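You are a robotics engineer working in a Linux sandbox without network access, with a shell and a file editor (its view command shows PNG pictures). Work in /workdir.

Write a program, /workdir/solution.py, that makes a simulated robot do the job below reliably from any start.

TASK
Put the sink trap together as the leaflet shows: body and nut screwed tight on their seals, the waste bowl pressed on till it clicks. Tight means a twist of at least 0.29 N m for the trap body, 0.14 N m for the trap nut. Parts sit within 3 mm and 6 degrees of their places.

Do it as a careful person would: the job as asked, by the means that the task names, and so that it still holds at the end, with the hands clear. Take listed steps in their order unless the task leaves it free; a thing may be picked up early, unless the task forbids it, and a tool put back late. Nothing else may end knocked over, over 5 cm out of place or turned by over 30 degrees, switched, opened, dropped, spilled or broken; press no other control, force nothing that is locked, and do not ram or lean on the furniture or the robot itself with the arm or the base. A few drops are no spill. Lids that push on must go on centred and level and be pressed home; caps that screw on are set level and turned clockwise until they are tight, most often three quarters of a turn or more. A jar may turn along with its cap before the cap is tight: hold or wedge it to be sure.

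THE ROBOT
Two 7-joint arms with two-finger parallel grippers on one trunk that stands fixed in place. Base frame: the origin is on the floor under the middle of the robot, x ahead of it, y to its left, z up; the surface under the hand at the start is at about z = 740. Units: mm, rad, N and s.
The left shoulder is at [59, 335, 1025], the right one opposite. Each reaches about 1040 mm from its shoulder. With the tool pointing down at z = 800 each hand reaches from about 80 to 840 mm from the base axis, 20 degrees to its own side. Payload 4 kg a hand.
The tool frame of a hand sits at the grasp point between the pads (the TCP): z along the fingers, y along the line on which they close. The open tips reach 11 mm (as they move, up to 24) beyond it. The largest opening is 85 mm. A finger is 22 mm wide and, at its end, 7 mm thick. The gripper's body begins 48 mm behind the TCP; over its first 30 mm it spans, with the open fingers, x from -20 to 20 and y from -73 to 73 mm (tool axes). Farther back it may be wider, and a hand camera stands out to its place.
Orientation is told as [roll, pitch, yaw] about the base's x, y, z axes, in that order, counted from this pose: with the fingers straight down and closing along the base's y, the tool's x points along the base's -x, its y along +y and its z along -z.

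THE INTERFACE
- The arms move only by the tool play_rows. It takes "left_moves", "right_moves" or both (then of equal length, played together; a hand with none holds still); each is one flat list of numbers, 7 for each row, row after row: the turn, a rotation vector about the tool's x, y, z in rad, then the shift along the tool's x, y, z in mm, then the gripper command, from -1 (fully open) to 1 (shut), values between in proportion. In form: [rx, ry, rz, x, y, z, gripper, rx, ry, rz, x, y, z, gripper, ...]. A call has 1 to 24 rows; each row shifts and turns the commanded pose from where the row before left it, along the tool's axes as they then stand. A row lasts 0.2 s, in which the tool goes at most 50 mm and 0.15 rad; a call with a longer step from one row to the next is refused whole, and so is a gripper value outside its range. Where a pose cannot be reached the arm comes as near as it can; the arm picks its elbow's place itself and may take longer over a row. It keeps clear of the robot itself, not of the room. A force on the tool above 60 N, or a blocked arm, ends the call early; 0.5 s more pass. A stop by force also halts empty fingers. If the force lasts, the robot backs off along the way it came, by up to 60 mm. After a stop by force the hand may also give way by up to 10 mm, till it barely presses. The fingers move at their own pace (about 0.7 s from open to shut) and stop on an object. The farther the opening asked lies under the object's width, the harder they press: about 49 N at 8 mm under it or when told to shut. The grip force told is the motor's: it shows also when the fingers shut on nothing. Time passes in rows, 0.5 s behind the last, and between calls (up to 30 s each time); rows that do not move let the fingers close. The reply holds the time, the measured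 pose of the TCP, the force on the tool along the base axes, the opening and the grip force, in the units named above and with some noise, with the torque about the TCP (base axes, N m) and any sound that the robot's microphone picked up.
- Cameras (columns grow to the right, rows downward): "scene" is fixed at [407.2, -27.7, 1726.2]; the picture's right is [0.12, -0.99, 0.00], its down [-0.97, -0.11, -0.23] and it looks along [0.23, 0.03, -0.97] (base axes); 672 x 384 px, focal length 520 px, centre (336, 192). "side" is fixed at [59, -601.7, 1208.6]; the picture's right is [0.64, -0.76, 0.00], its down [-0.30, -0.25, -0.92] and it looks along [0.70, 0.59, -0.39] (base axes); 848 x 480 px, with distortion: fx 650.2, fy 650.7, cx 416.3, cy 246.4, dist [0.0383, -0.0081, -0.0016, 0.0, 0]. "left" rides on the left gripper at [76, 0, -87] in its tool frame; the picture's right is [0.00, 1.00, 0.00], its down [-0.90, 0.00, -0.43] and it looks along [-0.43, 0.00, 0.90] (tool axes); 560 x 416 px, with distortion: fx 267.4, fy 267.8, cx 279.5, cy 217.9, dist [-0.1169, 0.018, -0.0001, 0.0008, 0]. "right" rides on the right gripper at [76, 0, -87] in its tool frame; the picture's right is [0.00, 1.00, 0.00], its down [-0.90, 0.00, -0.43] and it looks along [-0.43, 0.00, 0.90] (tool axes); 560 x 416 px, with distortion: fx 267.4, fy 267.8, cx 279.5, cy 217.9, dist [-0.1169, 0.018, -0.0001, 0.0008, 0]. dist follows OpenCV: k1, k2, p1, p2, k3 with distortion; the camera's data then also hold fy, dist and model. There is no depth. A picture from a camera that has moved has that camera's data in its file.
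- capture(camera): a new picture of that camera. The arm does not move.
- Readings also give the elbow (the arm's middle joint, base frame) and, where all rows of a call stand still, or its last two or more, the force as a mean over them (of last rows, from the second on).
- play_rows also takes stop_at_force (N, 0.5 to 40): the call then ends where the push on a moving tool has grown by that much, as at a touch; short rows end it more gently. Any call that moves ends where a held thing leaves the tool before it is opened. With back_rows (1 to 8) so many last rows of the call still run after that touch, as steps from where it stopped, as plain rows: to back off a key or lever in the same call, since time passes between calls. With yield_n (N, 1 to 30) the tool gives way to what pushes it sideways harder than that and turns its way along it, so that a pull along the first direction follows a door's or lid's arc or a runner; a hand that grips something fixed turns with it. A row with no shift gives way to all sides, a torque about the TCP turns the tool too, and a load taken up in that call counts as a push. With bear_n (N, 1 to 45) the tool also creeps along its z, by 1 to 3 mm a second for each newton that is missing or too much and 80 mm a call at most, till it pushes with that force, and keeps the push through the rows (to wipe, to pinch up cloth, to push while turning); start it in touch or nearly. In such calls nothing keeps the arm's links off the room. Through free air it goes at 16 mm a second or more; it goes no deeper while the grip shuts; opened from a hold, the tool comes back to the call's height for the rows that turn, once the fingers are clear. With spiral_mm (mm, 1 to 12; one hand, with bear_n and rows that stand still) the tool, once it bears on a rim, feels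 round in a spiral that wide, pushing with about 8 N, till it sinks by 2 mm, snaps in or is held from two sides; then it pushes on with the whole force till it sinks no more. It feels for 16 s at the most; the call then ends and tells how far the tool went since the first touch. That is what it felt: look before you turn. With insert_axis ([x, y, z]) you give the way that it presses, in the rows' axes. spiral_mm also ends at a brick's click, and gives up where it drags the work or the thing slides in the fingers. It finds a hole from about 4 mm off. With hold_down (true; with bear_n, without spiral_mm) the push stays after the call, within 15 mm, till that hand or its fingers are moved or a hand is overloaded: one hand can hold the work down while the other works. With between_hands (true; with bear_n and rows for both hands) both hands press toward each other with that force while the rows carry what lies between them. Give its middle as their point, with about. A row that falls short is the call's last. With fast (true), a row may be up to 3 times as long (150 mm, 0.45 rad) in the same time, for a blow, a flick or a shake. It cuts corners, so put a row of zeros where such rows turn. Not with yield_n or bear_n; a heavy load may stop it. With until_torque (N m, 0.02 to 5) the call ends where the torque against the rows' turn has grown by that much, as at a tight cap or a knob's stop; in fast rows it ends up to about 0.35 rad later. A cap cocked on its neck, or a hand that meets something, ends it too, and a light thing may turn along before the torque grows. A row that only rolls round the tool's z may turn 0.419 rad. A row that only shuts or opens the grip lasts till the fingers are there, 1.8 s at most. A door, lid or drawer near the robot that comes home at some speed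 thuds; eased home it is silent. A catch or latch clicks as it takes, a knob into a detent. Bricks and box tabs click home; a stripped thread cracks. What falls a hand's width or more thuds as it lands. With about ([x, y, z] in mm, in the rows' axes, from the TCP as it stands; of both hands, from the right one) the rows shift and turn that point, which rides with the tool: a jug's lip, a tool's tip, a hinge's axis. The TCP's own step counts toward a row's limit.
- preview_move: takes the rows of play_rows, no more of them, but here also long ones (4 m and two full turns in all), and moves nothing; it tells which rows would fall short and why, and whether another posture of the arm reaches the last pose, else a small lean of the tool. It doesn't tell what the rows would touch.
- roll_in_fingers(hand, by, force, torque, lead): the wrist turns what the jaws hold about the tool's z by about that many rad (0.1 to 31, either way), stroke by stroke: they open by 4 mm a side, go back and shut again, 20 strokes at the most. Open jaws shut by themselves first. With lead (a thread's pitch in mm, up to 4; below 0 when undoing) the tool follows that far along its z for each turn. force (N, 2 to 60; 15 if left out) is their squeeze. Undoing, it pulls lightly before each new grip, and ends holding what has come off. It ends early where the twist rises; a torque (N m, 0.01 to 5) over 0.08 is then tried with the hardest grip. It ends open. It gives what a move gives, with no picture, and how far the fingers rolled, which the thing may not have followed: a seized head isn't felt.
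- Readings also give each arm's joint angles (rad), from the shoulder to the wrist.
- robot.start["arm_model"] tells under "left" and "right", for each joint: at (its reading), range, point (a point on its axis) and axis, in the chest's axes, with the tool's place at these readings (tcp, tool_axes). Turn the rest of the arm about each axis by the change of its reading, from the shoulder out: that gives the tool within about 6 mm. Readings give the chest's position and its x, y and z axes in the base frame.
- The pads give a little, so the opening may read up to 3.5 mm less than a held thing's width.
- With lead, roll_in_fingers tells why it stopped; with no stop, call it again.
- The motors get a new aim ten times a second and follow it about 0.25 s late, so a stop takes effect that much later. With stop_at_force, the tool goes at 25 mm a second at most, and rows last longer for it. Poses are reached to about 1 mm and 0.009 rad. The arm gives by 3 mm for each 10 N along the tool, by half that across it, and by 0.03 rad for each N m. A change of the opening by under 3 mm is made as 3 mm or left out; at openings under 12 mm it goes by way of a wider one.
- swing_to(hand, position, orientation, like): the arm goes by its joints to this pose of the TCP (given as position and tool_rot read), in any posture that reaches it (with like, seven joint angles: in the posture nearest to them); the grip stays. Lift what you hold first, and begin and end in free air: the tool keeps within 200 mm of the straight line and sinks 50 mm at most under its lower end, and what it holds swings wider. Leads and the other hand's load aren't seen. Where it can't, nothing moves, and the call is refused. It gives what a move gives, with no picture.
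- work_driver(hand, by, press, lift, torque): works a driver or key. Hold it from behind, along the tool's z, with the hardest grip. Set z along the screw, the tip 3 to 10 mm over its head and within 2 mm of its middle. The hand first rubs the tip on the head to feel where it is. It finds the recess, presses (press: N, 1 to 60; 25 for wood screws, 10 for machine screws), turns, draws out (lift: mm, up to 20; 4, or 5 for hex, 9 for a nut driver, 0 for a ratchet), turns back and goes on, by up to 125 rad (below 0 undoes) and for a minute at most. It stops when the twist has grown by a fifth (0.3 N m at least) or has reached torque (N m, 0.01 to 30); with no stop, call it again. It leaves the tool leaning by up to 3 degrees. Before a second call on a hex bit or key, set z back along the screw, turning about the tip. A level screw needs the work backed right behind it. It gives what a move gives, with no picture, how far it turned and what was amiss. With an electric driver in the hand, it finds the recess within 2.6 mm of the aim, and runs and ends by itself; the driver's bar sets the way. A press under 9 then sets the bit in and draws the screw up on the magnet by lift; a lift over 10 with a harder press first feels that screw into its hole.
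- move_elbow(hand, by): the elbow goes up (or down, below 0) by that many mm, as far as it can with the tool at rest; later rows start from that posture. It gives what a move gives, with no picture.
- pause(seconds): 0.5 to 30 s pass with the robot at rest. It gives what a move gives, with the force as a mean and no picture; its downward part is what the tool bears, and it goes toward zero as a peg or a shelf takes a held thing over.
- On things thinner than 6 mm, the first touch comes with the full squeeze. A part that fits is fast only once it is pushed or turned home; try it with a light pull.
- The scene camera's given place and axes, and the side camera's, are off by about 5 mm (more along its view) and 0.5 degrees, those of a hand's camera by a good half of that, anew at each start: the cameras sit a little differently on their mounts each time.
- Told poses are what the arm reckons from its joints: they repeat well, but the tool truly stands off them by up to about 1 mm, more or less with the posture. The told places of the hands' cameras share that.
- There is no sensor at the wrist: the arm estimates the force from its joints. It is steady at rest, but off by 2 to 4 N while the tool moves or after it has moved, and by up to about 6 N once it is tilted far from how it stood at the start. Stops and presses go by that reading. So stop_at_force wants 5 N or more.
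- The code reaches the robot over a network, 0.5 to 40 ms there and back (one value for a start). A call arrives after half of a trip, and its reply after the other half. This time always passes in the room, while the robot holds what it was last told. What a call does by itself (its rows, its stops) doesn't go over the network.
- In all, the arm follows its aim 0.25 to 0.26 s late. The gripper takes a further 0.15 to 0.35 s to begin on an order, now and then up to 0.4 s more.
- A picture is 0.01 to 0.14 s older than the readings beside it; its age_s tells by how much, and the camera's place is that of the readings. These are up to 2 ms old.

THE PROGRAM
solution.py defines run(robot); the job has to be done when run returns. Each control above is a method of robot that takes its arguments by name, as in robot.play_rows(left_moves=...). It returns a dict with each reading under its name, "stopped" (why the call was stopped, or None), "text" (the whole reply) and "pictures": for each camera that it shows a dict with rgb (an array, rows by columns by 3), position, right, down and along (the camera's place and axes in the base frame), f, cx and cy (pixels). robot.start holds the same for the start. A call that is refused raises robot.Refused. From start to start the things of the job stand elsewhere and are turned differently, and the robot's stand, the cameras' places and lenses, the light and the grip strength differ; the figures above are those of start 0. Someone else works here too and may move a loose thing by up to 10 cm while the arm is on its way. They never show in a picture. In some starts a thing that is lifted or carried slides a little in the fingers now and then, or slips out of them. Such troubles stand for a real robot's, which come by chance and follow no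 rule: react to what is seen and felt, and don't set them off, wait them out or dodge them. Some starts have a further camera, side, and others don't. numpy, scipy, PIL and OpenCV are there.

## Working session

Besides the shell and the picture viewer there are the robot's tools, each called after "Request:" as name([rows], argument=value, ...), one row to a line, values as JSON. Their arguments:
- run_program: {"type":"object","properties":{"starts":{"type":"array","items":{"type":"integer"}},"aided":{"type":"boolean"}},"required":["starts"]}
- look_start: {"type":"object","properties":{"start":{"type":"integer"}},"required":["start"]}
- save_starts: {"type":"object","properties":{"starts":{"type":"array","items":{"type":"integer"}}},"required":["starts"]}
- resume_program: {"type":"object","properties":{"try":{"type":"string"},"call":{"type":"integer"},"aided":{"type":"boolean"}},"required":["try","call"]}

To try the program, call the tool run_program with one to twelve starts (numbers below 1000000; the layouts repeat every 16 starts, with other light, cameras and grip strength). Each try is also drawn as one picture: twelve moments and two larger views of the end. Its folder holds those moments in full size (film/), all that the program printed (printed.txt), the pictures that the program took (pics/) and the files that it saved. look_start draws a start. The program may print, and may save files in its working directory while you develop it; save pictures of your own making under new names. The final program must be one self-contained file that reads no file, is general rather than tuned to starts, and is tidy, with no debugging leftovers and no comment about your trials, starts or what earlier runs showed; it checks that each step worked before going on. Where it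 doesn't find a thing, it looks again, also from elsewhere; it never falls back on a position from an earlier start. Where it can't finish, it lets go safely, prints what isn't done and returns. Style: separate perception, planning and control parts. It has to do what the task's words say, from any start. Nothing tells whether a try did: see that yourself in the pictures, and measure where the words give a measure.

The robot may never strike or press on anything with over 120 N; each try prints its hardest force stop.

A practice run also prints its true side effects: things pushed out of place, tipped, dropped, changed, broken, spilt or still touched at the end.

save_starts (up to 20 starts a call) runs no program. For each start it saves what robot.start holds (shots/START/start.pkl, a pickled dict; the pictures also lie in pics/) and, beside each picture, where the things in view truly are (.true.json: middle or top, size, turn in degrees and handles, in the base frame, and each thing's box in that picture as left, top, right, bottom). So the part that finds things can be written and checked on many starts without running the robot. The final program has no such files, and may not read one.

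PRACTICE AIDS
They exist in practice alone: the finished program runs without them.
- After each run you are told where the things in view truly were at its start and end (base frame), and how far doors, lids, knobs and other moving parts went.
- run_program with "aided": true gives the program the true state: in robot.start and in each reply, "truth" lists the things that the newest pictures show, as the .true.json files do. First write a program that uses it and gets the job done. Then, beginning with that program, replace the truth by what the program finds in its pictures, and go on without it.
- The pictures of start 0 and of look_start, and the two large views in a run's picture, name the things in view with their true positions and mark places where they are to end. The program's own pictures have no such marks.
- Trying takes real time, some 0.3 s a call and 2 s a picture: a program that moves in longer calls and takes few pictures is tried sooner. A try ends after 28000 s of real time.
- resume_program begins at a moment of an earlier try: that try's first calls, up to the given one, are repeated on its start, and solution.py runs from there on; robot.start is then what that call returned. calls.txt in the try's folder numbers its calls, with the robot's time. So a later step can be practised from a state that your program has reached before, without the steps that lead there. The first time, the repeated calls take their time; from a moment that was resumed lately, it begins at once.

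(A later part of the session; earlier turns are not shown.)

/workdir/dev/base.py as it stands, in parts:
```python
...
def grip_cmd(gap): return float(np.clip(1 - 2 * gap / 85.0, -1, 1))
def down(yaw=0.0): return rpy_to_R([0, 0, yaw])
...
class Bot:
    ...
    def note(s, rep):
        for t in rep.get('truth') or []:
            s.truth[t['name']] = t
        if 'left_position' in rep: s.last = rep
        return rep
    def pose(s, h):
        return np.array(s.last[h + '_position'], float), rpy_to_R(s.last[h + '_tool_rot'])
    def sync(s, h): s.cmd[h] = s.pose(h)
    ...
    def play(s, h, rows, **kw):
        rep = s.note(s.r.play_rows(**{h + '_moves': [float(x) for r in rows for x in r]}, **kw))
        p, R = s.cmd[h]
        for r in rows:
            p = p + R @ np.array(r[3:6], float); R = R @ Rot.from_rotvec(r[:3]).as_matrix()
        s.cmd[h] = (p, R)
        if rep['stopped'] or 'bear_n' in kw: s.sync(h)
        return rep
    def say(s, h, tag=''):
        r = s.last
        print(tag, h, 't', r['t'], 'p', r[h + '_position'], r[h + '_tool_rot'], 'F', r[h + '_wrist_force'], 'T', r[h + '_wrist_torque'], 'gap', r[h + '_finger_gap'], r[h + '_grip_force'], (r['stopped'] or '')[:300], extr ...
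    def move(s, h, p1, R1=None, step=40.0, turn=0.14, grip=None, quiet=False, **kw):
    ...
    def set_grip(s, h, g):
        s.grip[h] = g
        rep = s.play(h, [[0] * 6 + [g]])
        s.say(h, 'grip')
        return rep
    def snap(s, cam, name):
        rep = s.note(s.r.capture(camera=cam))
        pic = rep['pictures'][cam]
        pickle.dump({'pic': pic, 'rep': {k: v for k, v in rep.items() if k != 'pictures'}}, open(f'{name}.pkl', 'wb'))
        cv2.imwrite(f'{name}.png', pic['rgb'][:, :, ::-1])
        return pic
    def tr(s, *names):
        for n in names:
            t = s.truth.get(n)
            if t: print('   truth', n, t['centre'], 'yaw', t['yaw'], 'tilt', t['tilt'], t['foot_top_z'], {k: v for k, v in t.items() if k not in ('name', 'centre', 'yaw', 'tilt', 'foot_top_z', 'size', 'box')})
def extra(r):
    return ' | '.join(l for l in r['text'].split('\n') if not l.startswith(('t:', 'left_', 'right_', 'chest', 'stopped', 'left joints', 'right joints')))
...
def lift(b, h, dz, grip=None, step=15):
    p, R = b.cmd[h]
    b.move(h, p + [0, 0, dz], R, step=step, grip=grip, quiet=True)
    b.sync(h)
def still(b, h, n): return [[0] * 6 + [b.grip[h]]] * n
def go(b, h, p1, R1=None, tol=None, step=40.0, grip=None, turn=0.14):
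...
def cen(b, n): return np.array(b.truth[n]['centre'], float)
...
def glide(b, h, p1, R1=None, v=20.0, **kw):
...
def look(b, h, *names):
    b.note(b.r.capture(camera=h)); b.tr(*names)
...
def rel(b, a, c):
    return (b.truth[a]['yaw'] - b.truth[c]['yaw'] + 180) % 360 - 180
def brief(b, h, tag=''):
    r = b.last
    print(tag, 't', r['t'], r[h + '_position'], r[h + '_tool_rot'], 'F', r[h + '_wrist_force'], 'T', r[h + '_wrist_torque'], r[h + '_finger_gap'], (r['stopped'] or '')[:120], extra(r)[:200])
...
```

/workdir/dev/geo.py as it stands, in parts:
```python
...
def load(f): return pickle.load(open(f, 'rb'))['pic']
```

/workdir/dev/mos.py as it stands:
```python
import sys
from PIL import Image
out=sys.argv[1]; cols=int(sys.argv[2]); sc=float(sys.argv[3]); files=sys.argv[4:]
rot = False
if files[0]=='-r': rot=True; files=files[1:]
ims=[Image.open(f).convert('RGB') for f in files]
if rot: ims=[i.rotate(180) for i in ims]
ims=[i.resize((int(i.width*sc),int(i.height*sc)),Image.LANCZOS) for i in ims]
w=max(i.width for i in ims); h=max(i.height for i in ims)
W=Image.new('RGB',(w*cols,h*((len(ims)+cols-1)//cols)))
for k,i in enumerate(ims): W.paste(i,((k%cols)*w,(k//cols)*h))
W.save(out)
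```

```bash
cd /workdir; ls runs/004_start3/*.png | head -50; ls runs/027_start5 runs/027_start5/film | head -40; cat shots/5/pics/*scene.true.json | python3 -c "
import json,sys
d=json.load(sys.stdin)
for t in (d if isinstance(d,list) else d.get('things',d)): print(t)"
```

```text
runs/004_start3/cup_seal_a.png
runs/004_start3/cup_seal_b.png
runs/004_start3/cup_seal_c.png
runs/004_start3/dip_pipe_a.png
runs/004_start3/dip_pipe_b.png
runs/004_start3/dip_pipe_c.png
runs/004_start3/film.png
runs/004_start3/pipe_seal_a.png
runs/004_start3/pipe_seal_b.png
runs/004_start3/pipe_seal_c.png
runs/004_start3/trap_body_a.png
runs/004_start3/trap_body_b.png
runs/004_start3/trap_body_c.png
runs/004_start3/trap_cup_a.png
runs/004_start3/trap_cup_b.png
runs/004_start3/trap_cup_c.png
runs/004_start3/trap_nut_a.png
runs/004_start3/trap_nut_b.png
runs/004_start3/trap_nut_c.png
runs/004_start3/waste_bowl_a.png
runs/004_start3/waste_bowl_b.png
runs/004_start3/waste_bowl_c.png
runs/004_start3/waste_stopper_a.png
runs/004_start3/waste_stopper_b.png
runs/004_start3/waste_stopper_c.png
runs/004_start3/waste_strainer_a.png
runs/004_start3/waste_strainer_b.png
runs/004_start3/waste_strainer_c.png
runs/027_start5:
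a.pkl
a.png
calls.txt
film
film.png
pics
printed.txt
solution.py

runs/027_start5/film:
00_350s.png
01_369s.png
02_369s.png
03_389s.png
04_421s.png
05_421s.png
06_444s.png
07_444s.png
08_477s.png
09_514s.png
10_514s.png
11_514s.png
{'name': 'trap cup', 'centre': [596.0, -35.0, 767.0], 'size': [58.0, 58.0, 54.0], 'yaw': -6.0, 'tilt': 0, 'foot_top_z': [740.0, 794.0], 'box': [305, 165, 329, 190]}
{'name': 'cup seal', 'centre': [600.0, 167.0, 754.0], 'size': [58.0, 58.0, 5.0], 'yaw': -86.0, 'tilt': 0, 'foot_top_z': [752.0, 757.0], 'box': [327, 246, 351, 271]}
{'name': 'dip pipe', 'centre': [700.0, 161.0, 794.0], 'size': [32.0, 32.0, 100.0], 'yaw': -86.0, 'tilt': 0, 'foot_top_z': [744.0, 844.0], 'box': [287, 261, 305, 278]}
{'name': 'pipe seal', 'centre': [592.0, 263.0, 755.0], 'size': [40.0, 40.0, 6.0], 'yaw': -86.0, 'tilt': 0, 'foot_top_z': [752.0, 758.0], 'box': [345, 288, 362, 305]}
{'name': 'waste strainer', 'centre': [687.0, -201.0, 752.0], 'size': [59.0, 59.0, 17.0], 'yaw': -90.0, 'tilt': 0, 'foot_top_z': [744.0, 761.0], 'box': [252, 112, 275, 136]}
{'name': 'waste stopper', 'centre': [590.0, -295.0, 760.0], 'size': [39.0, 39.0, 32.0], 'yaw': -90.0, 'tilt': 0, 'foot_top_z': [744.0, 776.0], 'box': [283, 72, 299, 88]}
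{'name': 'trap body', 'centre': [685.0, 255.0, 781.0], 'size': [85.0, 58.0, 74.0], 'yaw': -86.0, 'tilt': 0, 'foot_top_z': [744.0, 818.0], 'box': [302, 286, 329, 325]}
{'name': 'trap nut', 'centre': [591.0, -199.0, 755.0], 'size': [50.0, 50.0, 22.0], 'yaw': -90.0, 'tilt': 0, 'foot_top_z': [744.0, 766.0], 'box': [291, 104, 311, 126]}
{'name': 'waste bowl', 'centre': [686.0, -293.0, 765.0], 'size': [58.0, 58.0, 42.0], 'yaw': -90.0, 'tilt': 0, 'foot_top_z': [744.0, 786.0], 'box': [240, 74, 264, 99]}
{'name': 'parts tray', 'centre': [639.0, -247.0, 746.0], 'size': [200.0, 200.0, 12.0], 'yaw': -90.0, 'tilt': 0, 'foot_top_z': [740.0, 752.0], 'box': [231, 57, 326, 150]}
{'name': 'parts tray', 'centre': [644.0, 219.0, 746.0], 'size': [200.0, 200.0, 12.0], 'yaw': -86.0, 'tilt': 0, 'foot_top_z': [740.0, 752.0], 'box': [276, 232, 379, 338]}
```

View /workdir/start0/pics/000_side.png

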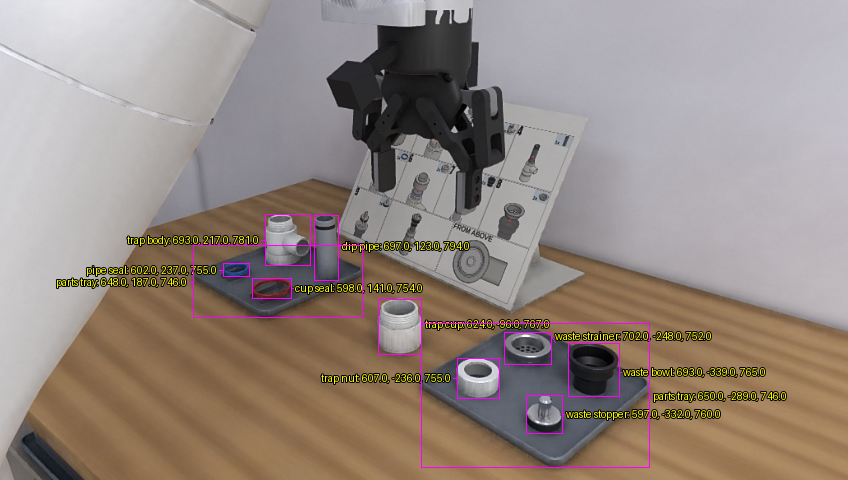

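```bash
cd /workdir; cat > dev/e22.py <<'EOF'
def run(robot):
    b = Bot(robot)
    h = 'right'; v = 'left'; w = np.array([420.5, -0.6])
    b.set_grip(h, -1)
    p, R = b.pose(h)
    go(b, h, [p[0], p[1], 980], R, step=25)
    go(b, h, [430, -200, 980], R)
    rep = b.note(robot.swing_to(hand=h, position=[520, -250, 920], orientation=[0, 0, 0], like=[-0.32, 0.48, -0.73, 1.70, 0.35, 1.10, 2.62])); b.sync(h); print(b.last['right_joint angles'])
    look(b, h); c = cen(b, 'waste bowl')
    go(b, h, [c[0], c[1], 840], down(0), grip=grip_cmd(76)); b.snap(h, 'p0'); go(b, h, [c[0], c[1], 789], tol=0.5); print(b.pose(h)[0] - c); b.set_grip(h, 1); b.snap(h, 'p1'); b.tr('waste bowl')
    glide(b, h, [c[0], c[1], 850]); glide(b, h, [500, -150, 985], v=40); glide(b, h, [w[0], w[1], 985]); go(b, h, [w[0], w[1], 966], tol=0.4); b.snap(h, 'a1'); b.snap(v, 'a2'); b.tr('waste bowl', 'dip pipe'); b.say(h)
    for k in range(10):
        rep = b.move(h, [w[0], w[1], 960 - 5 * k], step=2, stop_at_force=6, quiet=True); brief(b, h); b.tr('waste bowl')
        if rep['stopped']: break
    for f in (8, 15, 22, 30, 38, 45):
        b.play(h, still(b, h, 10), bear_n=f); brief(b, h, f); b.tr('waste bowl', 'dip pipe')
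        if 'heard' in b.last['text']: break
    b.snap(h, 'a3'); b.snap(v, 'a4')
EOF
cat dev/base.py dev/e22.py > solution.py
```

```text
(no output)
```

Request:
resume_program(try="runs/027_start5", call=352, aided=true)

```text
start 5: the program ran to its end; ended at 562 s after 28 calls; force stops 0; side effects: trap body is still touched; trap bowl is still touched; picture: runs/028_start5/film.png
truly, at the start (base frame, mm): trap cup middle [596.0, -35.0, 767.0], turned -6.0 degrees; cup seal middle [600.0, 167.0, 754.0], turned -86.0 degrees; dip pipe middle [700.0, 161.0, 794.0], turned -86.0 degrees; pipe seal middle [592.0, 263.0, 755.0], turned -86.0 degrees; waste strainer middle [687.0, -201.0, 752.0], turned -90.0 degrees; waste stopper middle [590.0, -295.0, 760.0], turned -90.0 degrees; trap body middle [685.0, 255.0, 781.0], turned -86.0 degrees; trap nut middle [591.0, -199.0, 755.0], turned -90.0 degrees; waste bowl middle [686.0, -293.0, 765.0], turned -90.0 degrees; parts tray middle [639.0, -247.0, 746.0], turned -90.0 degrees; parts tray middle [644.0, 219.0, 746.0], turned -86.0 degrees
truly, at the end (base frame, mm): trap cup middle [421.0, 0.0, 767.0], turned 64.0 degrees; cup seal middle [421.0, 0.0, 779.0], turned -19.0 degrees; dip pipe middle [421.0, 1.0, 861.0], turned -87.0 degrees; waste strainer middle [687.0, -201.0, 752.0], turned -90.0 degrees; waste stopper middle [590.0, -295.0, 760.0], turned -90.0 degrees; trap body middle [420.0, -14.0, 818.0], turned -91.0 degrees; trap nut middle [421.0, 0.0, 854.0], turned -89.0 degrees; waste bowl middle [421.0, 1.0, 916.0], turned -90.0 degrees; parts tray middle [644.0, 219.0, 746.0], turned -86.0 degrees; parts tray middle [639.0, -247.0, 746.0], turned -90.0 degrees
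] yaw -90.0 tilt 0 [744.0, 786.0] {}
   truth waste bowl [421.0, -1.0, 941.0] yaw -90.0 tilt 0 [920.0, 962.0] {}
   truth dip pipe [420.0, 0.0, 861.0] yaw -86.0 tilt 0 [811.0, 911.0] {}
 right t 544.7 p [420.7, -0.8, 965.9] [0.004, -0.004, 0.002] F [-1.1, -0.7, -1.1] T [0.19, -0.2, 0.15] gap 57.6 36.6  
 t 545.9 [420.6, -0.7, 959.2] [0.004, -0.002, 0.002] F [-0.3, 0.5, 1.1] T [0.06, -0.14, 0.13] 57.6  
   truth waste bowl [421.0, -1.0, 935.0] yaw -90.0 tilt 0 [914.0, 956.0] {}
 t 547.0 [420.6, -0.4, 954.7] [0.004, -0.002, 0.002] F [-0.8, 0.8, 1.4] T [-0.1, -0.2, 0.2] 57.6  
   truth waste bowl [421.0, 0.0, 930.0] yaw -90.0 tilt 0 [909.0, 951.0] {}
 t 548.1 [420.6, -0.4, 949.3] [0.004, -0.002, 0.002] F [-1.3, 0.4, 1.9] T [0.01, -0.29, 0.28] 57.6  
   truth waste bowl [421.0, 0.0, 925.0] yaw -90.0 tilt 0 [904.0, 946.0] {}
 t 549.2 [420.3, -0.7, 944.2] [0.004, -0.002, 0.002] F [-1.4, 0.0, 1.3] T [0.14, -0.26, 0.16] 57.6  
   truth waste bowl [421.0, 0.0, 920.0] yaw -90.0 tilt 0 [899.0, 941.0] {}
 t 550.3 [420.7, -0.1, 941.7] [0.004, -0.004, 0.002] F [-1.0, 0.4, 4.5] T [-0.08, -0.1, 0.11] 57.6  
   truth waste bowl [421.0, 0.0, 917.0] yaw -90.0 tilt 0 [896.0, 938.0] {}
 t 551.5 [421.3, 0.1, 942.1] [0.004, -0.004, 0.002] F [-0.2, -0.3, 0.4] T [0.03, -0.13, 0.0] 57.6 stopped in row 3 (right hand): the force on the tool changed by as much as was asked; the commanded pose now lies on the 
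   truth waste bowl [421.0, 0.0, 917.0] yaw -90.0 tilt 0 [896.0, 939.0] {}
8 t 554.0 [421.1, 0.4, 941.9] [0.004, -0.005, 0.002] F [-1.9, -1.3, 9.2] T [-0.08, -0.2, -0.05] 57.6  
   truth waste bowl [421.0, 1.0, 917.0] yaw -90.0 tilt 0 [896.0, 938.0] {}
   truth dip pipe [421.0, 0.0, 861.0] yaw -86.0 tilt 0 [811.0, 911.0] {}
15 t 556.5 [421.3, 0.5, 941.8] [0.006, -0.009, 0.002] F [-2.3, -1.6, 14.4] T [-0.08, -0.21, -0.04] 57.6  
   truth waste bowl [421.0, 1.0, 917.0] yaw -90.0 tilt 0 [896.0, 938.0] {}
   truth dip pipe [421.0, 0.0, 861.0] yaw -87.0 tilt 0 [811.0, 911.0] {}
22 t 559.0 [421.5, 0.9, 941.4] [0.007, -0.014, 0.002] F [-3.0, -2.1, 20.8] T [-0.17, -0.27, -0.06] 57.6  
   truth waste bowl [422.0, 1.0, 917.0] yaw -90.0 tilt 1 [895.0, 938.0] {}
   truth dip pipe [421.0, 1.0, 861.0] yaw -87.0 tilt 0 [811.0, 911.0] {}
30 t 561.5 [421.9, 1.1, 935.4] [0.01, -0.015, 0.004] F [-3.8, -2.7, 27.4] T [-0.06, -0.31, 0.1] 57.6  heard: snap
   truth waste bowl [421.0, 1.0, 916.0] yaw -90.0 tilt 1 [895.0, 937.0] {}
   truth dip pipe [421.0, 1.0, 861.0] yaw -87.0 tilt 0 [811.0, 911.0] {}
```

```bash
cd /workdir; d=runs/028_start5; python3 dev/mos.py view/a.png 3 1 $d/p0.png $d/p1.png $d/a1.png $d/a2.png $d/a3.png $d/a4.png; cat $d/calls.txt | tail -30
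```

```text
351 513.9 s roll_in_fingers
352 513.9 s capture
353 515.0 s play_rows
354 516.6 s play_rows
355 518.8 s play_rows
356 528.9 s swing_to
357 528.9 s capture
358 530.5 s play_rows
359 530.5 s capture
360 531.4 s play_rows
361 533.2 s play_rows
362 533.2 s capture
363 535.8 s play_rows
364 540.3 s play_rows
365 544.0 s play_rows
366 544.7 s play_rows
367 544.7 s capture
368 544.7 s capture
369 545.9 s play_rows
370 547.0 s play_rows
371 548.1 s play_rows
372 549.2 s play_rows
373 550.3 s play_rows
374 551.5 s play_rows
375 554.0 s play_rows
376 556.5 s play_rows
377 559.0 s play_rows
378 561.5 s play_rows
379 561.6 s capture
380 561.6 s capture
```

View /workdir/view/a.png

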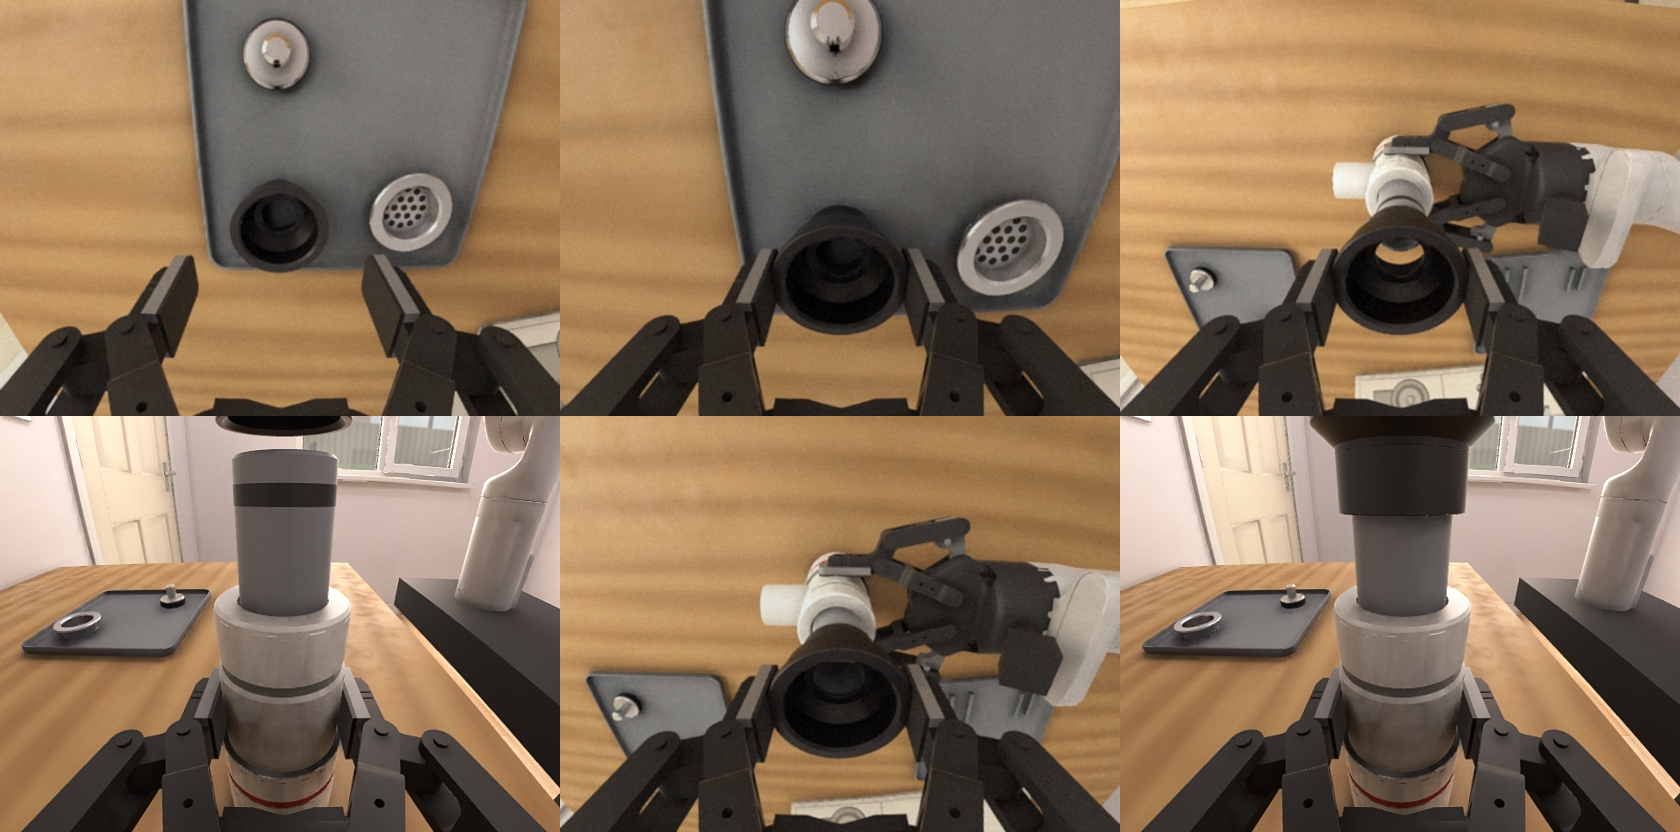

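```bash
cd /workdir; cat > dev/e23.py <<'EOF'
def run(robot):
    b = Bot(robot)
    h = 'right'; v = 'left'; w = np.array([421.0, 0.3])
    b.set_grip(h, grip_cmd(70)); lift(b, h, 40); look(b, h, 'waste bowl')
    go(b, h, [w[0], w[1], 970], down(0), grip=grip_cmd(45), tol=0.5)
    rep = b.move(h, [w[0], w[1], 950], step=2, stop_at_force=6, quiet=True); brief(b, h)
    for f in (30, 45):
        b.play(h, still(b, h, 10), bear_n=f); brief(b, h, f); b.tr('waste bowl', 'dip pipe', 'trap cup')
    lift(b, h, 50); b.tr('waste bowl', 'dip pipe', 'trap cup')
    go(b, h, [560, -180, 980], down(0)); go(b, h, [640, -200, 900]); look(b, h); c = cen(b, 'waste strainer')
    go(b, h, [c[0], c[1], 820], down(0), grip=grip_cmd(76)); b.snap(h, 'p0'); go(b, h, [c[0], c[1], 774], tol=0.5); print(b.pose(h)[0] - c); b.set_grip(h, 1); b.snap(h, 'p1'); b.tr('waste strainer')
    glide(b, h, [c[0], c[1], 850]); b.tr('waste strainer'); glide(b, h, [500, -150, 990], v=40); glide(b, h, [w[0], w[1], 990]); go(b, h, [w[0], w[1], 975], tol=0.4); b.snap(h, 'a1'); b.snap(v, 'a2'); b.tr('waste bowl', 'waste strainer'); b.say(h)
    for k in range(10):
        rep = b.move(h, [w[0], w[1], 970 - 4 * k], step=2, stop_at_force=6, quiet=True); brief(b, h); b.tr('waste strainer')
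        if rep['stopped']: break
    b.play(h, still(b, h, 10), bear_n=10); brief(b, h); b.tr('waste strainer')
    b.snap(h, 'a3'); b.set_grip(h, grip_cmd(70)); lift(b, h, 40); b.snap(h, 'a4'); b.tr('waste strainer')
    go(b, h, [520, -220, 980], down(0)); go(b, h, [580, -280, 880]); look(b, h); c = cen(b, 'waste stopper')
    go(b, h, [c[0], c[1], 820], down(0), grip=grip_cmd(34)); b.snap(h, 'q0'); go(b, h, [c[0], c[1], 785], tol=0.5); print(b.pose(h)[0] - c); b.set_grip(h, 1); b.snap(h, 'q1'); b.tr('waste stopper')
    glide(b, h, [c[0], c[1], 850]); b.tr('waste stopper'); glide(b, h, [500, -150, 1005], v=40); glide(b, h, [w[0], w[1], 1005]); go(b, h, [w[0], w[1], 990], tol=0.4); b.snap(h, 'b1'); b.tr('waste stopper', 'waste strainer'); b.say(h)
    for k in range(10):
        rep = b.move(h, [w[0], w[1], 985 - 4 * k], step=2, stop_at_force=6, quiet=True); brief(b, h); b.tr('waste stopper')
        if rep['stopped']: break
    b.play(h, still(b, h, 10), bear_n=10); brief(b, h); b.tr('waste stopper')
    b.snap(h, 'b3'); b.set_grip(h, grip_cmd(26)); lift(b, h, 50); b.snap(h, 'b4'); b.tr('waste stopper')
    go(b, h, [420, -200, 1030])
    b.set_grip(v, -1); p, R = b.pose(v); go(b, v, p - 70 * R[:, 2], step=15); go(b, v, p - 130 * R[:, 2] + [0, 0, 30], step=25); b.snap(v, 'f')
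    b.tr('trap cup', 'cup seal', 'trap body', 'dip pipe', 'pipe seal', 'trap nut', 'waste bowl', 'waste strainer', 'waste stopper')
EOF
cat dev/base.py dev/e23.py > solution.py
```

```text
(no output)
```

Request:
resume_program(try="runs/028_start5", call=380, aided=true)

```text
start 5: the program ran to its end; ended at 646 s after 68 calls; force stops 0; side effects: none; picture: runs/029_start5/film.png
truly, at the start (base frame, mm): trap cup middle [596.0, -35.0, 767.0], turned -6.0 degrees; cup seal middle [600.0, 167.0, 754.0], turned -86.0 degrees; dip pipe middle [700.0, 161.0, 794.0], turned -86.0 degrees; pipe seal middle [592.0, 263.0, 755.0], turned -86.0 degrees; waste strainer middle [687.0, -201.0, 752.0], turned -90.0 degrees; waste stopper middle [590.0, -295.0, 760.0], turned -90.0 degrees; trap body middle [685.0, 255.0, 781.0], turned -86.0 degrees; trap nut middle [591.0, -199.0, 755.0], turned -90.0 degrees; waste bowl middle [686.0, -293.0, 765.0], turned -90.0 degrees; parts tray middle [639.0, -247.0, 746.0], turned -90.0 degrees; parts tray middle [644.0, 219.0, 746.0], turned -86.0 degrees
truly, at the end (base frame, mm): trap cup middle [421.0, 0.0, 767.0], turned 64.0 degrees; cup seal middle [421.0, 0.0, 779.0], turned -19.0 degrees; dip pipe middle [422.0, 1.0, 861.0], turned -87.0 degrees; waste strainer middle [421.0, 1.0, 932.0], turned -90.0 degrees; waste stopper middle [422.0, 1.0, 942.0], turned -90.0 degrees; trap body middle [421.0, -13.0, 818.0], turned -91.0 degrees; trap nut middle [421.0, 0.0, 854.0], turned -89.0 degrees; waste bowl middle [422.0, 1.0, 916.0], turned -90.0 degrees; parts tray middle [644.0, 219.0, 746.0], turned -86.0 degrees; parts tray middle [639.0, -247.0, 746.0], turned -90.0 degrees
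 -90.0 tilt 0 [940.0, 972.0] {}
 t 628.8 [421.0, 0.2, 977.3] [-0.002, 0.005, -0.005] F [0.1, 1.2, 2.0] T [-0.03, -0.12, 0.15] 14.1  
   truth waste stopper [422.0, 0.0, 953.0] yaw -90.0 tilt 0 [937.0, 969.0] {}
 t 629.7 [421.5, 0.5, 975.3] [0.0, 0.005, -0.004] F [-1.1, 0.7, 6.5] T [-0.06, -0.17, 0.14] 14.1  
   truth waste stopper [422.0, 0.0, 951.0] yaw -90.0 tilt 0 [935.0, 967.0] {}
 t 630.6 [421.2, 0.8, 972.9] [0.002, 0.002, -0.004] F [-1.8, -0.2, 9.9] T [0.02, -0.11, 0.08] 14.1  
   truth waste stopper [422.0, 1.0, 948.0] yaw -90.0 tilt 0 [932.0, 964.0] {}
 t 631.5 [421.3, 1.0, 970.8] [0.003, -0.004, -0.004] F [-1.3, -1.4, 12.8] T [0.16, -0.16, 0.12] 14.1  
   truth waste stopper [422.0, 1.0, 946.0] yaw -90.0 tilt 0 [930.0, 962.0] {}
 t 632.4 [421.4, 1.1, 969.8] [0.003, -0.005, -0.004] F [-1.6, -2.0, 16.2] T [0.14, -0.14, 0.1] 14.1  
   truth waste stopper [422.0, 2.0, 945.0] yaw -90.0 tilt 1 [929.0, 961.0] {}
 t 633.3 [421.3, 1.8, 966.7] [0.003, -0.004, -0.004] F [-2.9, -1.8, 17.1] T [0.12, -0.15, 0.08] 14.1  
   truth waste stopper [422.0, 2.0, 942.0] yaw -90.0 tilt 0 [926.0, 958.0] {}
 t 634.5 [421.4, 0.8, 966.6] [0.003, -0.007, -0.004] F [-0.5, -0.5, 1.3] T [0.24, -0.17, 0.07] 14.1 stopped in row 2 (right hand): the force on the tool changed by as much as was asked; the commanded pose now lies on the 
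   truth waste stopper [422.0, 1.0, 942.0] yaw -90.0 tilt 0 [926.0, 958.0] {}
 t 637.0 [421.6, 1.1, 966.5] [0.002, -0.002, -0.003] F [-1.0, -0.7, 9.6] T [0.15, -0.13, 0.1] 14.1  
   truth waste stopper [422.0, 1.0, 942.0] yaw -90.0 tilt 0 [926.0, 958.0] {}
grip right t 638.5 p [421.7, 1.1, 966.5] [0.002, -0.002, -0.003] F [-0.4, -0.3, 1.0] T [0.14, -0.1, 0.1] gap 26.2 0.1  
   truth waste stopper [422.0, 1.0, 942.0] yaw -90.0 tilt 0 [926.0, 958.0] {}
grip left t 642.9 p [420.9, 9.1, 817.6] [0.04, 1.52, 1.613] F [1.1, 2.2, 1.8] T [0.28, -0.18, 0.29] gap 85.1 0.1  
   truth trap cup [421.0, 0.0, 767.0] yaw 64.0 tilt 0 [740.0, 794.0] {}
   truth cup seal [421.0, 0.0, 779.0] yaw -19.0 tilt 0 [776.0, 781.0] {}
   truth trap body [421.0, -13.0, 818.0] yaw -91.0 tilt 0 [781.0, 855.0] {}
   truth dip pipe [422.0, 1.0, 861.0] yaw -87.0 tilt 0 [811.0, 911.0] {}
   truth trap nut [421.0, 0.0, 854.0] yaw -89.0 tilt 0 [843.0, 865.0] {}
   truth waste bowl [422.0, 1.0, 916.0] yaw -90.0 tilt 0 [895.0, 937.0] {}
   truth waste strainer [421.0, 1.0, 932.0] yaw -90.0 tilt 0 [923.0, 940.0] {}
   truth waste stopper [422.0, 1.0, 942.0] yaw -90.0 tilt 0 [926.0, 958.0] {}
```

```bash
cd /workdir; d=runs/029_start5; python3 dev/mos.py view/a.png 4 0.85 $d/p0.png $d/p1.png $d/a1.png $d/a2.png $d/a3.png $d/a4.png $d/q0.png $d/q1.png $d/b1.png $d/b3.png $d/b4.png $d/f.png; head -60 $d/printed.txt | cut -c1-220
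```

```text
grip right t 563.2 p [421.9, 1.2, 935.3] [0.01, -0.014, 0.004] F [-1.2, 0.5, 1.3] T [0.01, -0.27, 0.07] gap 70.4 0.1  
   truth waste bowl [421.0, 0.0, 916.0] yaw -90.0 tilt 0 [895.0, 937.0] {}
 t 567.7 [420.2, 0.5, 958.7] [-0.003, 0.0, 0.002] F [-2.4, 0.4, 4.3] T [0.14, -0.52, 0.16] 45.1 stopped in row 8 (right hand): the force on the tool changed by as much as was asked; the commanded pose now lies on the 
30 t 570.9 [420.6, 1.1, 958.7] [-0.003, -0.005, 0.0] F [-4.7, -3.8, 30.4] T [-0.27, 0.22, -0.02] 44.8  
   truth waste bowl [421.0, 1.0, 916.0] yaw -90.0 tilt 0 [895.0, 937.0] {}
   truth dip pipe [421.0, 1.0, 861.0] yaw -87.0 tilt 0 [811.0, 911.0] {}
   truth trap cup [421.0, 0.0, 767.0] yaw 64.0 tilt 0 [740.0, 794.0] {}
45 t 573.3 [421.2, 0.6, 959.1] [-0.004, -0.007, 0.0] F [-0.3, 0.3, 1.8] T [-0.14, -0.24, 0.0] 45.1 stopped in row 10 (right hand): the held thing left the tool; the commanded pose is now the measured one 
   truth waste bowl [420.0, 0.0, 916.0] yaw -90.0 tilt 0 [895.0, 937.0] {}
   truth dip pipe [420.0, 0.0, 861.0] yaw -87.0 tilt 0 [811.0, 911.0] {}
   truth trap cup [420.0, 0.0, 767.0] yaw 64.0 tilt 0 [740.0, 794.0] {}
   truth waste bowl [422.0, 1.0, 916.0] yaw -90.0 tilt 0 [895.0, 937.0] {}
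   truth dip pipe [421.0, 1.0, 861.0] yaw -87.0 tilt 0 [811.0, 911.0] {}
   truth trap cup [421.0, 0.0, 767.0] yaw 64.0 tilt 0 [740.0, 794.0] {}
[ 0.2 -0.4 22.2]
grip right t 583.0 p [687.3, -201.7, 774.7] [0.0, 0.002, 0.001] F [-1.6, 0.4, 4.4] T [0.02, -0.23, 0.09] gap 58.9 37.0  
   truth waste strainer [687.0, -202.0, 752.0] yaw -90.0 tilt 0 [744.0, 761.0] {}
   truth waste strainer [687.0, -201.0, 828.0] yaw -90.0 tilt 0 [819.0, 836.0] {}
   truth waste bowl [422.0, 1.0, 916.0] yaw -90.0 tilt 0 [895.0, 937.0] {}
   truth waste strainer [421.0, 1.0, 953.0] yaw -90.0 tilt 0 [944.0, 961.0] {}
 right t 595.9 p [421.3, 0.5, 974.6] [0.0, 0.003, 0.001] F [-0.1, 1.2, 0.7] T [-0.13, -0.12, 0.02] gap 58.9 37.0  
 t 597.0 [421.0, 0.2, 970.4] [0.0, 0.002, 0.001] F [-1.5, 0.8, 0.6] T [-0.13, -0.35, 0.08] 58.9  
   truth waste strainer [421.0, 0.0, 948.0] yaw -90.0 tilt 0 [940.0, 957.0] {}
 t 597.9 [421.3, 0.4, 966.4] [0.0, 0.002, 0.001] F [-2.1, 1.4, 1.2] T [-0.14, -0.49, 0.15] 58.9  
   truth waste strainer [421.0, 1.0, 944.0] yaw -90.0 tilt 0 [936.0, 953.0] {}
 t 599.0 [421.2, 0.1, 962.2] [0.0, 0.002, 0.001] F [-1.5, 1.9, -0.6] T [-0.25, -0.31, 0.06] 58.9  
   truth waste strainer [421.0, 0.0, 940.0] yaw -90.0 tilt 0 [932.0, 949.0] {}
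 t 599.9 [420.8, -0.2, 959.0] [0.002, 0.003, 0.001] F [-0.9, 2.4, 0.4] T [-0.19, -0.06, 0.07] 58.9  
   truth waste strainer [420.0, 0.0, 937.0] yaw -90.0 tilt 0 [928.0, 946.0] {}
 t 601.1 [420.7, -0.0, 958.6] [-0.002, 0.003, 0.002] F [-0.7, 1.9, -0.4] T [-0.22, -0.14, 0.02] 58.9 stopped in row 2 (right hand): the force on the tool changed by as much as was asked; the commanded pose now lies on th
   truth waste strainer [420.0, 0.0, 936.0] yaw -90.0 tilt 1 [927.0, 946.0] {}
 t 603.6 [420.8, 0.9, 953.5] [0.002, -0.002, 0.002] F [0.1, 0.8, 10.0] T [-0.12, -0.01, 0.02] 58.9  
   truth waste strainer [421.0, 1.0, 932.0] yaw -90.0 tilt 0 [923.0, 940.0] {}
grip right t 605.2 p [420.7, 0.8, 953.6] [0.002, -0.002, 0.002] F [0.8, 0.9, 0.6] T [-0.07, -0.02, 0.02] gap 70.7 0.0  
   truth waste strainer [421.0, 1.0, 932.0] yaw -90.0 tilt 0 [923.0, 940.0] {}
[-0.2 -0.1 24.7]
grip right t 613.1 p [589.6, -295.1, 784.6] [-0.002, 0.005, -0.005] F [-1.7, 0.8, 1.5] T [-0.18, -0.38, 0.02] gap 14.1 37.1  
   truth waste stopper [590.0, -295.0, 760.0] yaw -90.0 tilt 0 [744.0, 776.0] {}
   truth waste stopper [590.0, -295.0, 826.0] yaw -90.0 tilt 0 [810.0, 842.0] {}
   truth waste stopper [422.0, 0.0, 965.0] yaw -90.0 tilt 0 [949.0, 981.0] {}
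   truth waste strainer [421.0, 1.0, 932.0] yaw -90.0 tilt 0 [923.0, 940.0] {}
 right t 625.8 p [420.6, 0.3, 989.4] [-0.002, 0.005, -0.004] F [0.4, 0.7, 0.2] T [-0.09, -0.08, 0.1] gap 14.1 36.6  
 t 627.0 [420.9, -0.1, 984.9] [-0.002, 0.005, -0.005] F [0.3, 0.8, 1.3] T [-0.04, -0.1, 0.09] 14.1  
   truth waste stopper [422.0, 0.0, 960.0] yaw -90.0 tilt 0 [944.0, 976.0] {}
 t 627.9 [421.2, 0.3, 980.9] [-0.002, 0.005, -0.005] F [0.6, 1.3, 1.9] T [-0.09, -0.02, 0.08] 14.1  
   truth waste stopper [422.0, 0.0, 956.0] yaw -90.0 tilt 0 [940.0, 972.0] {}
 t 628.8 [421.0, 0.2, 977.3] [-0.002, 0.005, -0.005] F [0.1, 1.2, 2.0] T [-0.03, -0.12, 0.15] 14.1  
   truth waste stopper [422.0, 0.0, 953.0] yaw -90.0 tilt 0 [937.0, 969.0] {}
 t 629.7 [421.5, 0.5, 975.3] [0.0, 0.005, -0.004] F [-1.1, 0.7, 6.5] T [-0.06, -0.17, 0.14] 14.1  
   truth waste stopper [422.0, 0.0, 951.0] yaw -90.0 tilt 0 [935.0, 967.0] {}
 t 630.6 [421.2, 0.8, 972.9] [0.002, 0.002, -0.004] F [-1.8, -0.2, 9.9] T [0.02, -0.11, 0.08] 14.1  
   truth waste stopper [422.0, 1.0, 948.0] yaw -90.0 tilt 0 [932.0, 964.0] {}
 t 631.5 [421.3, 1.0, 970.8] [0.003, -0.004, -0.004] F [-1.3, -1.4, 12.8] T [0.16, -0.16, 0.12] 14.1  
   truth waste stopper [422.0, 1.0, 946.0] yaw -90.0 tilt 0 [930.0, 962.0] {}
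 t 632.4 [421.4, 1.1, 969.8] [0.003, -0.005, -0.004] F [-1.6, -2.0, 16.2] T [0.14, -0.14, 0.1] 14.1  
   truth waste stopper [422.0, 2.0, 945.0] yaw -90.0 tilt 1 [929.0, 961.0] {}
 t 633.3 [421.3, 1.8, 966.7] [0.003, -0.004, -0.004] F [-2.9, -1.8, 17.1] T [0.12, -0.15, 0.08] 14.1  
   truth waste stopper [422.0, 2.0, 942.0] yaw -90.0 tilt 0 [926.0, 958.0] {}
 t 634.5 [421.4, 0.8, 966.6] [0.003, -0.007, -0.004] F [-0.5, -0.5, 1.3] T [0.24, -0.17, 0.07] 14.1 stopped in row 2 (right hand): the force on the tool changed by as much as was asked; the commanded pose now lies on the
   truth waste stopper [422.0, 1.0, 942.0] yaw -90.0 tilt 0 [926.0, 958.0] {}
```

View /workdir/view/a.png

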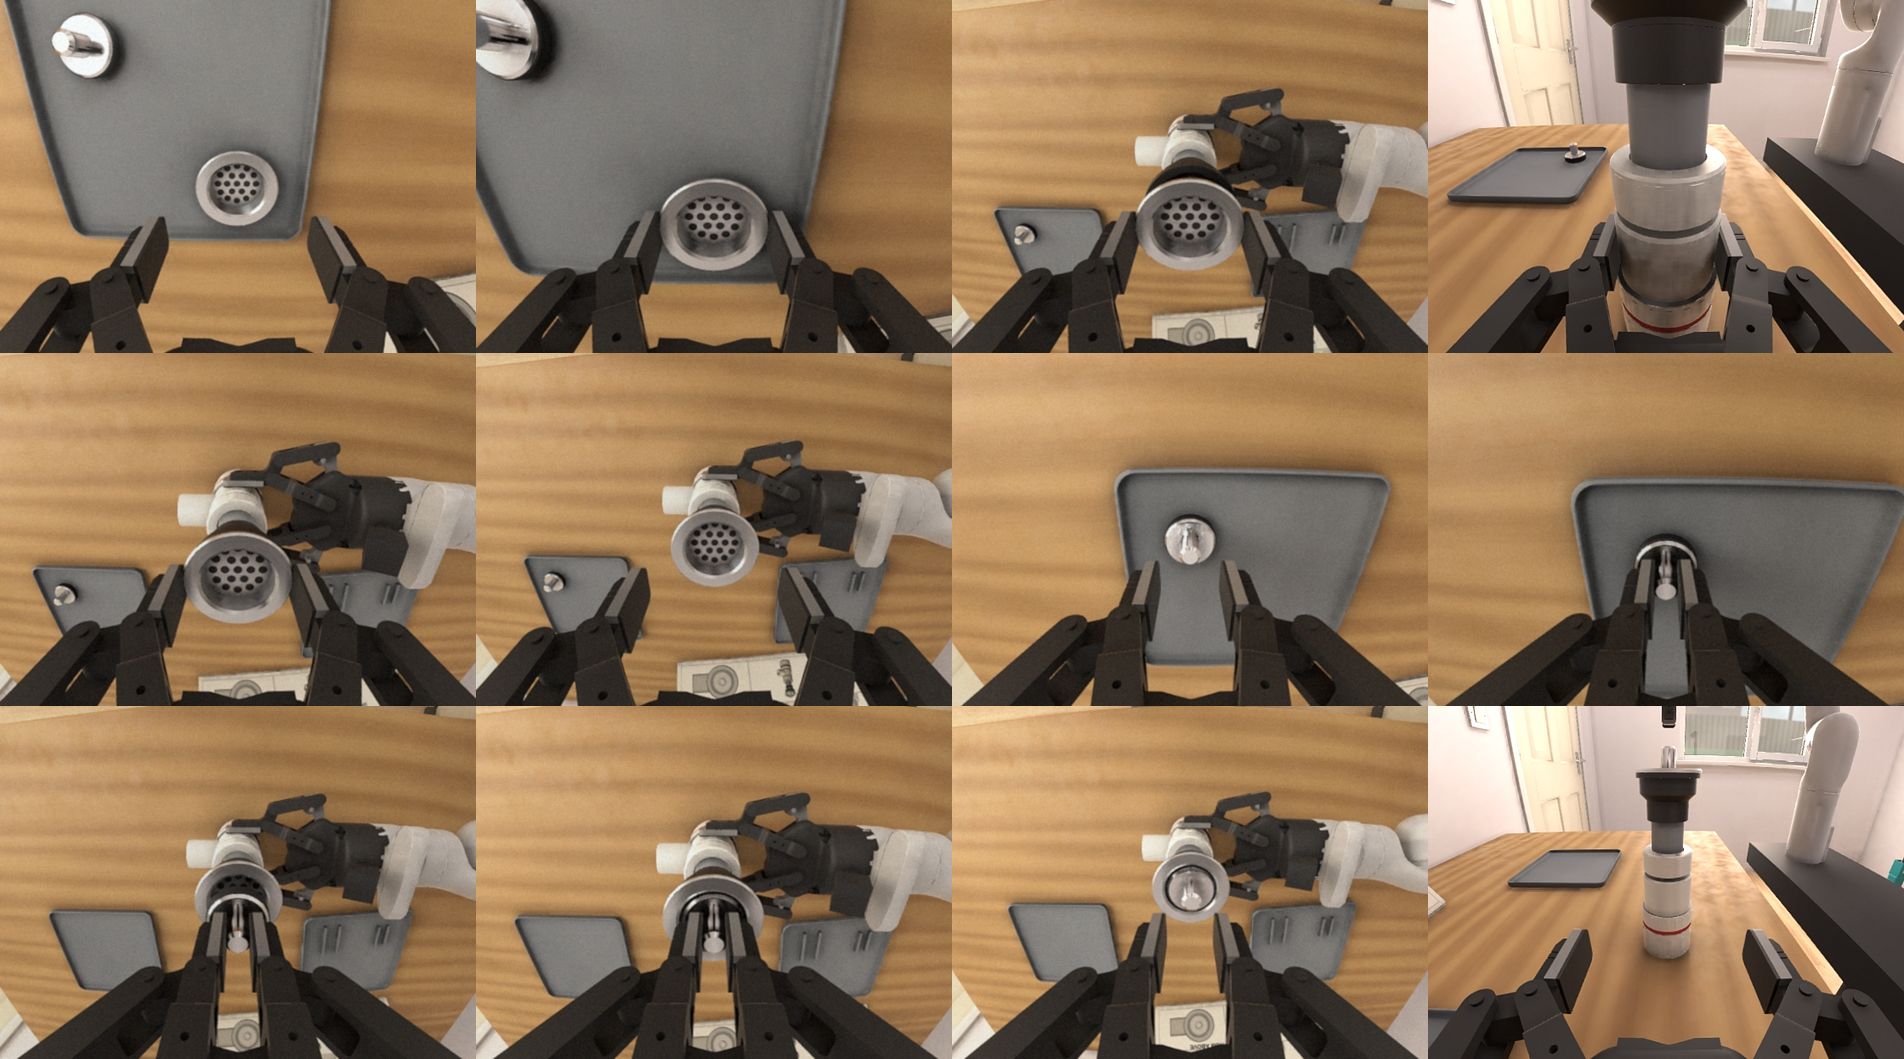

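```bash
cd /workdir; cat > dev/e24.py <<'EOF'
def run(robot):
    b = Bot(robot)
    h = 'right'; v = 'left'
    def st(tag):
        r = b.last; t = b.truth
        print(tag, r['t'], r[h + '_position'], r[h + '_tool_rot'][2], r[h + '_wrist_force'], r[h + '_wrist_torque'], '|', r[v + '_wrist_force'], r[v + '_wrist_torque'], r[v + '_tool_rot'], 'nut', t['trap nut']['foot_top_z'], t['trap nut']['yaw'], 'rel', rel(b, 'trap nut', 'trap body'), (r['stopped'] or '')[:180], extra(r)[:400])
    look(b, v); st('start')
    b.set_grip(h, 1); b.note(robot.pause(seconds=1)); st('grip')
    for k in range(14):
        b.play(h, [[0, 0, 0.012, 0, 0, 0, 1]] + still(b, h, 3)); st(k)
    b.set_grip(h, grip_cmd(60)); b.note(robot.pause(seconds=1)); st('open')
EOF
cat dev/base.py dev/e24.py > solution.py; python3 dev/mos.py view/a.png 4 0.7 shots/{0,1,2,3,4,5,6,7,8,9,10,11,12,13,14,15}/pics/*scene.png
```

```text
(no output)
```

Request:
resume_program(try="runs/027_start5", call=352, aided=true)

```text
start 5: the program ran to its end; ended at 538 s after 19 calls; force stops 0; side effects: trap body is still touched; picture: runs/030_start5/film.png
truly, at the start (base frame, mm): trap cup middle [596.0, -35.0, 767.0], turned -6.0 degrees; cup seal middle [600.0, 167.0, 754.0], turned -86.0 degrees; dip pipe middle [700.0, 161.0, 794.0], turned -86.0 degrees; pipe seal middle [592.0, 263.0, 755.0], turned -86.0 degrees; waste strainer middle [687.0, -201.0, 752.0], turned -90.0 degrees; waste stopper middle [590.0, -295.0, 760.0], turned -90.0 degrees; trap body middle [685.0, 255.0, 781.0], turned -86.0 degrees; trap nut middle [591.0, -199.0, 755.0], turned -90.0 degrees; waste bowl middle [686.0, -293.0, 765.0], turned -90.0 degrees; parts tray middle [639.0, -247.0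, 746.0], turned -90.0 degrees; parts tray middle [644.0, 219.0, 746.0], turned -86.0 degrees
truly, at the end (base frame, mm): trap cup middle [420.0, 1.0, 767.0], turned 61.0 degrees; cup seal middle [420.0, 0.0, 779.0], turned -22.0 degrees; dip pipe middle [420.0, 1.0, 861.0], turned -90.0 degrees; waste strainer middle [687.0, -201.0, 752.0], turned -90.0 degrees; waste stopper middle [590.0, -295.0, 760.0], turned -90.0 degrees; trap body middle [419.0, -13.0, 818.0], turned -95.0 degrees; trap nut middle [421.0, 1.0, 854.0], turned -94.0 degrees; waste bowl middle [686.0, -293.0, 765.0], turned -90.0 degrees; parts tray middle [644.0, 219.0, 746.0], turned -86.0 degrees; parts tray middle [639.0, -247.0, 746.0], turned -90.0 degrees

1 519.9 [419.9, -0.7, 873.4] 2.997 [-0.4, 0.9, 0.3] [0.03, -0.12, 0.14] | [1.1, 3.9, 0.0] [-0.13, -0.23, -0.04] [0.043, 1.52, 1.609] nut [843.0, 865.0] -90.0 rel 2.0  
2 521.2 [419.8, -0.7, 873.4] 2.986 [-0.6, 0.1, 0.4] [0.15, -0.14, 0.19] | [1.2, 3.8, -0.1] [-0.11, -0.24, -0.03] [0.042, 1.52, 1.608] nut [843.0, 865.0] -90.0 rel 2.0  
3 522.5 [419.8, -0.7, 873.4] 2.976 [-0.3, 0.0, 0.3] [0.14, -0.17, 0.14] | [0.9, 3.9, 0.0] [-0.14, -0.24, 0.06] [0.046, 1.52, 1.609] nut [843.0, 865.0] -91.0 rel 1.0  
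4 523.8 [419.9, -0.7, 873.4] 2.967 [-1.2, -1.4, 0.0] [0.29, -0.26, 0.34] | [-0.1, 3.4, -0.5] [-0.39, -0.23, 0.09] [0.075, 1.522, 1.634] nut [843.0, 865.0] -91.0 rel 1.0  
5 525.1 [419.7, -0.7, 873.4] 2.957 [-0.7, -0.8, 0.2] [0.1, -0.17, 0.67] | [1.3, 3.9, -0.3] [-0.1, -0.31, -0.48] [0.07, 1.522, 1.625] nut [843.0, 865.0] -92.0 rel 0.0  
6 526.5 [419.9, -0.7, 873.5] 2.948 [-2.2, -3.1, 1.7] [0.41, -0.25, 0.67] | [1.1, 3.7, 0.1] [-0.33, -0.11, -0.27] [0.082, 1.522, 1.637] nut [843.0, 865.0] -92.0 rel 0.0  
7 527.8 [419.9, -0.7, 873.4] 2.937 [-0.9, -1.7, 0.3] [0.13, -0.22, 0.81] | [0.6, 3.9, 0.2] [-0.11, -0.21, -0.43] [0.075, 1.522, 1.627] nut [843.0, 865.0] -92.0 rel 1.0  
8 529.1 [419.7, -0.9, 873.4] 2.927 [0.0, -1.5, -0.1] [0.17, -0.2, 0.83] | [0.1, 3.8, 0.3] [-0.21, -0.22, -0.52] [0.065, 1.522, 1.614] nut [843.0, 865.0] -92.0 rel 1.0  
9 530.4 [419.7, -0.8, 873.4] 2.916 [-1.0, -1.0, -0.1] [0.07, -0.33, 0.83] | [0.6, 3.5, 0.4] [-0.16, -0.27, -0.58] [0.063, 1.522, 1.609] nut [843.0, 865.0] -92.0 rel 1.0  
10 531.7 [419.9, -0.7, 873.5] 2.904 [-0.3, -0.5, 0.4] [0.07, -0.14, 0.71] | [1.0, 3.1, 0.4] [-0.11, -0.26, -0.54] [0.058, 1.522, 1.606] nut [843.0, 865.0] -93.0 rel 1.0  
11 533.0 [419.8, -0.5, 873.5] 2.894 [-0.4, -0.1, 0.4] [0.0, -0.16, 0.74] | [0.9, 2.9, 0.5] [-0.06, -0.27, -0.61] [0.058, 1.52, 1.607] nut [843.0, 865.0] -94.0 rel 0.0  
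12 534.3 [420.3, -0.5, 873.5] 2.881 [-1.7, 0.4, 0.3] [0.1, -0.12, 0.75] | [2.2, 2.3, 0.6] [-0.02, -0.24, -0.56] [0.078, 1.52, 1.629] nut [843.0, 866.0] -94.0 rel 1.0  
13 535.6 [420.1, -0.3, 873.5] 2.868 [-0.8, 0.3, 1.0] [0.15, -0.14, 0.65] | [1.9, 2.0, 0.7] [-0.03, -0.24, -0.53] [0.068, 1.52, 1.619] nut [843.0, 866.0] -95.0 rel 1.0  
grip right t 536.7 p [420.2, -1.2, 873.5] [-0.002, -0.003, 2.842] F [-0.3, 0.5, -0.1] T [-0.06, -0.11, -0.06] gap 60.5 0.1  
open 538.2 [420.2, -1.0, 873.5] 2.842 [-0.3, 0.5, -0.1] [-0.06, -0.12, -0.07] | [1.6, 2.2, 1.4] [-0.02, -0.22, 0.05] [0.065, 1.522, 1.637] nut [843.0, 866.0] -94.0 rel 1.0
```

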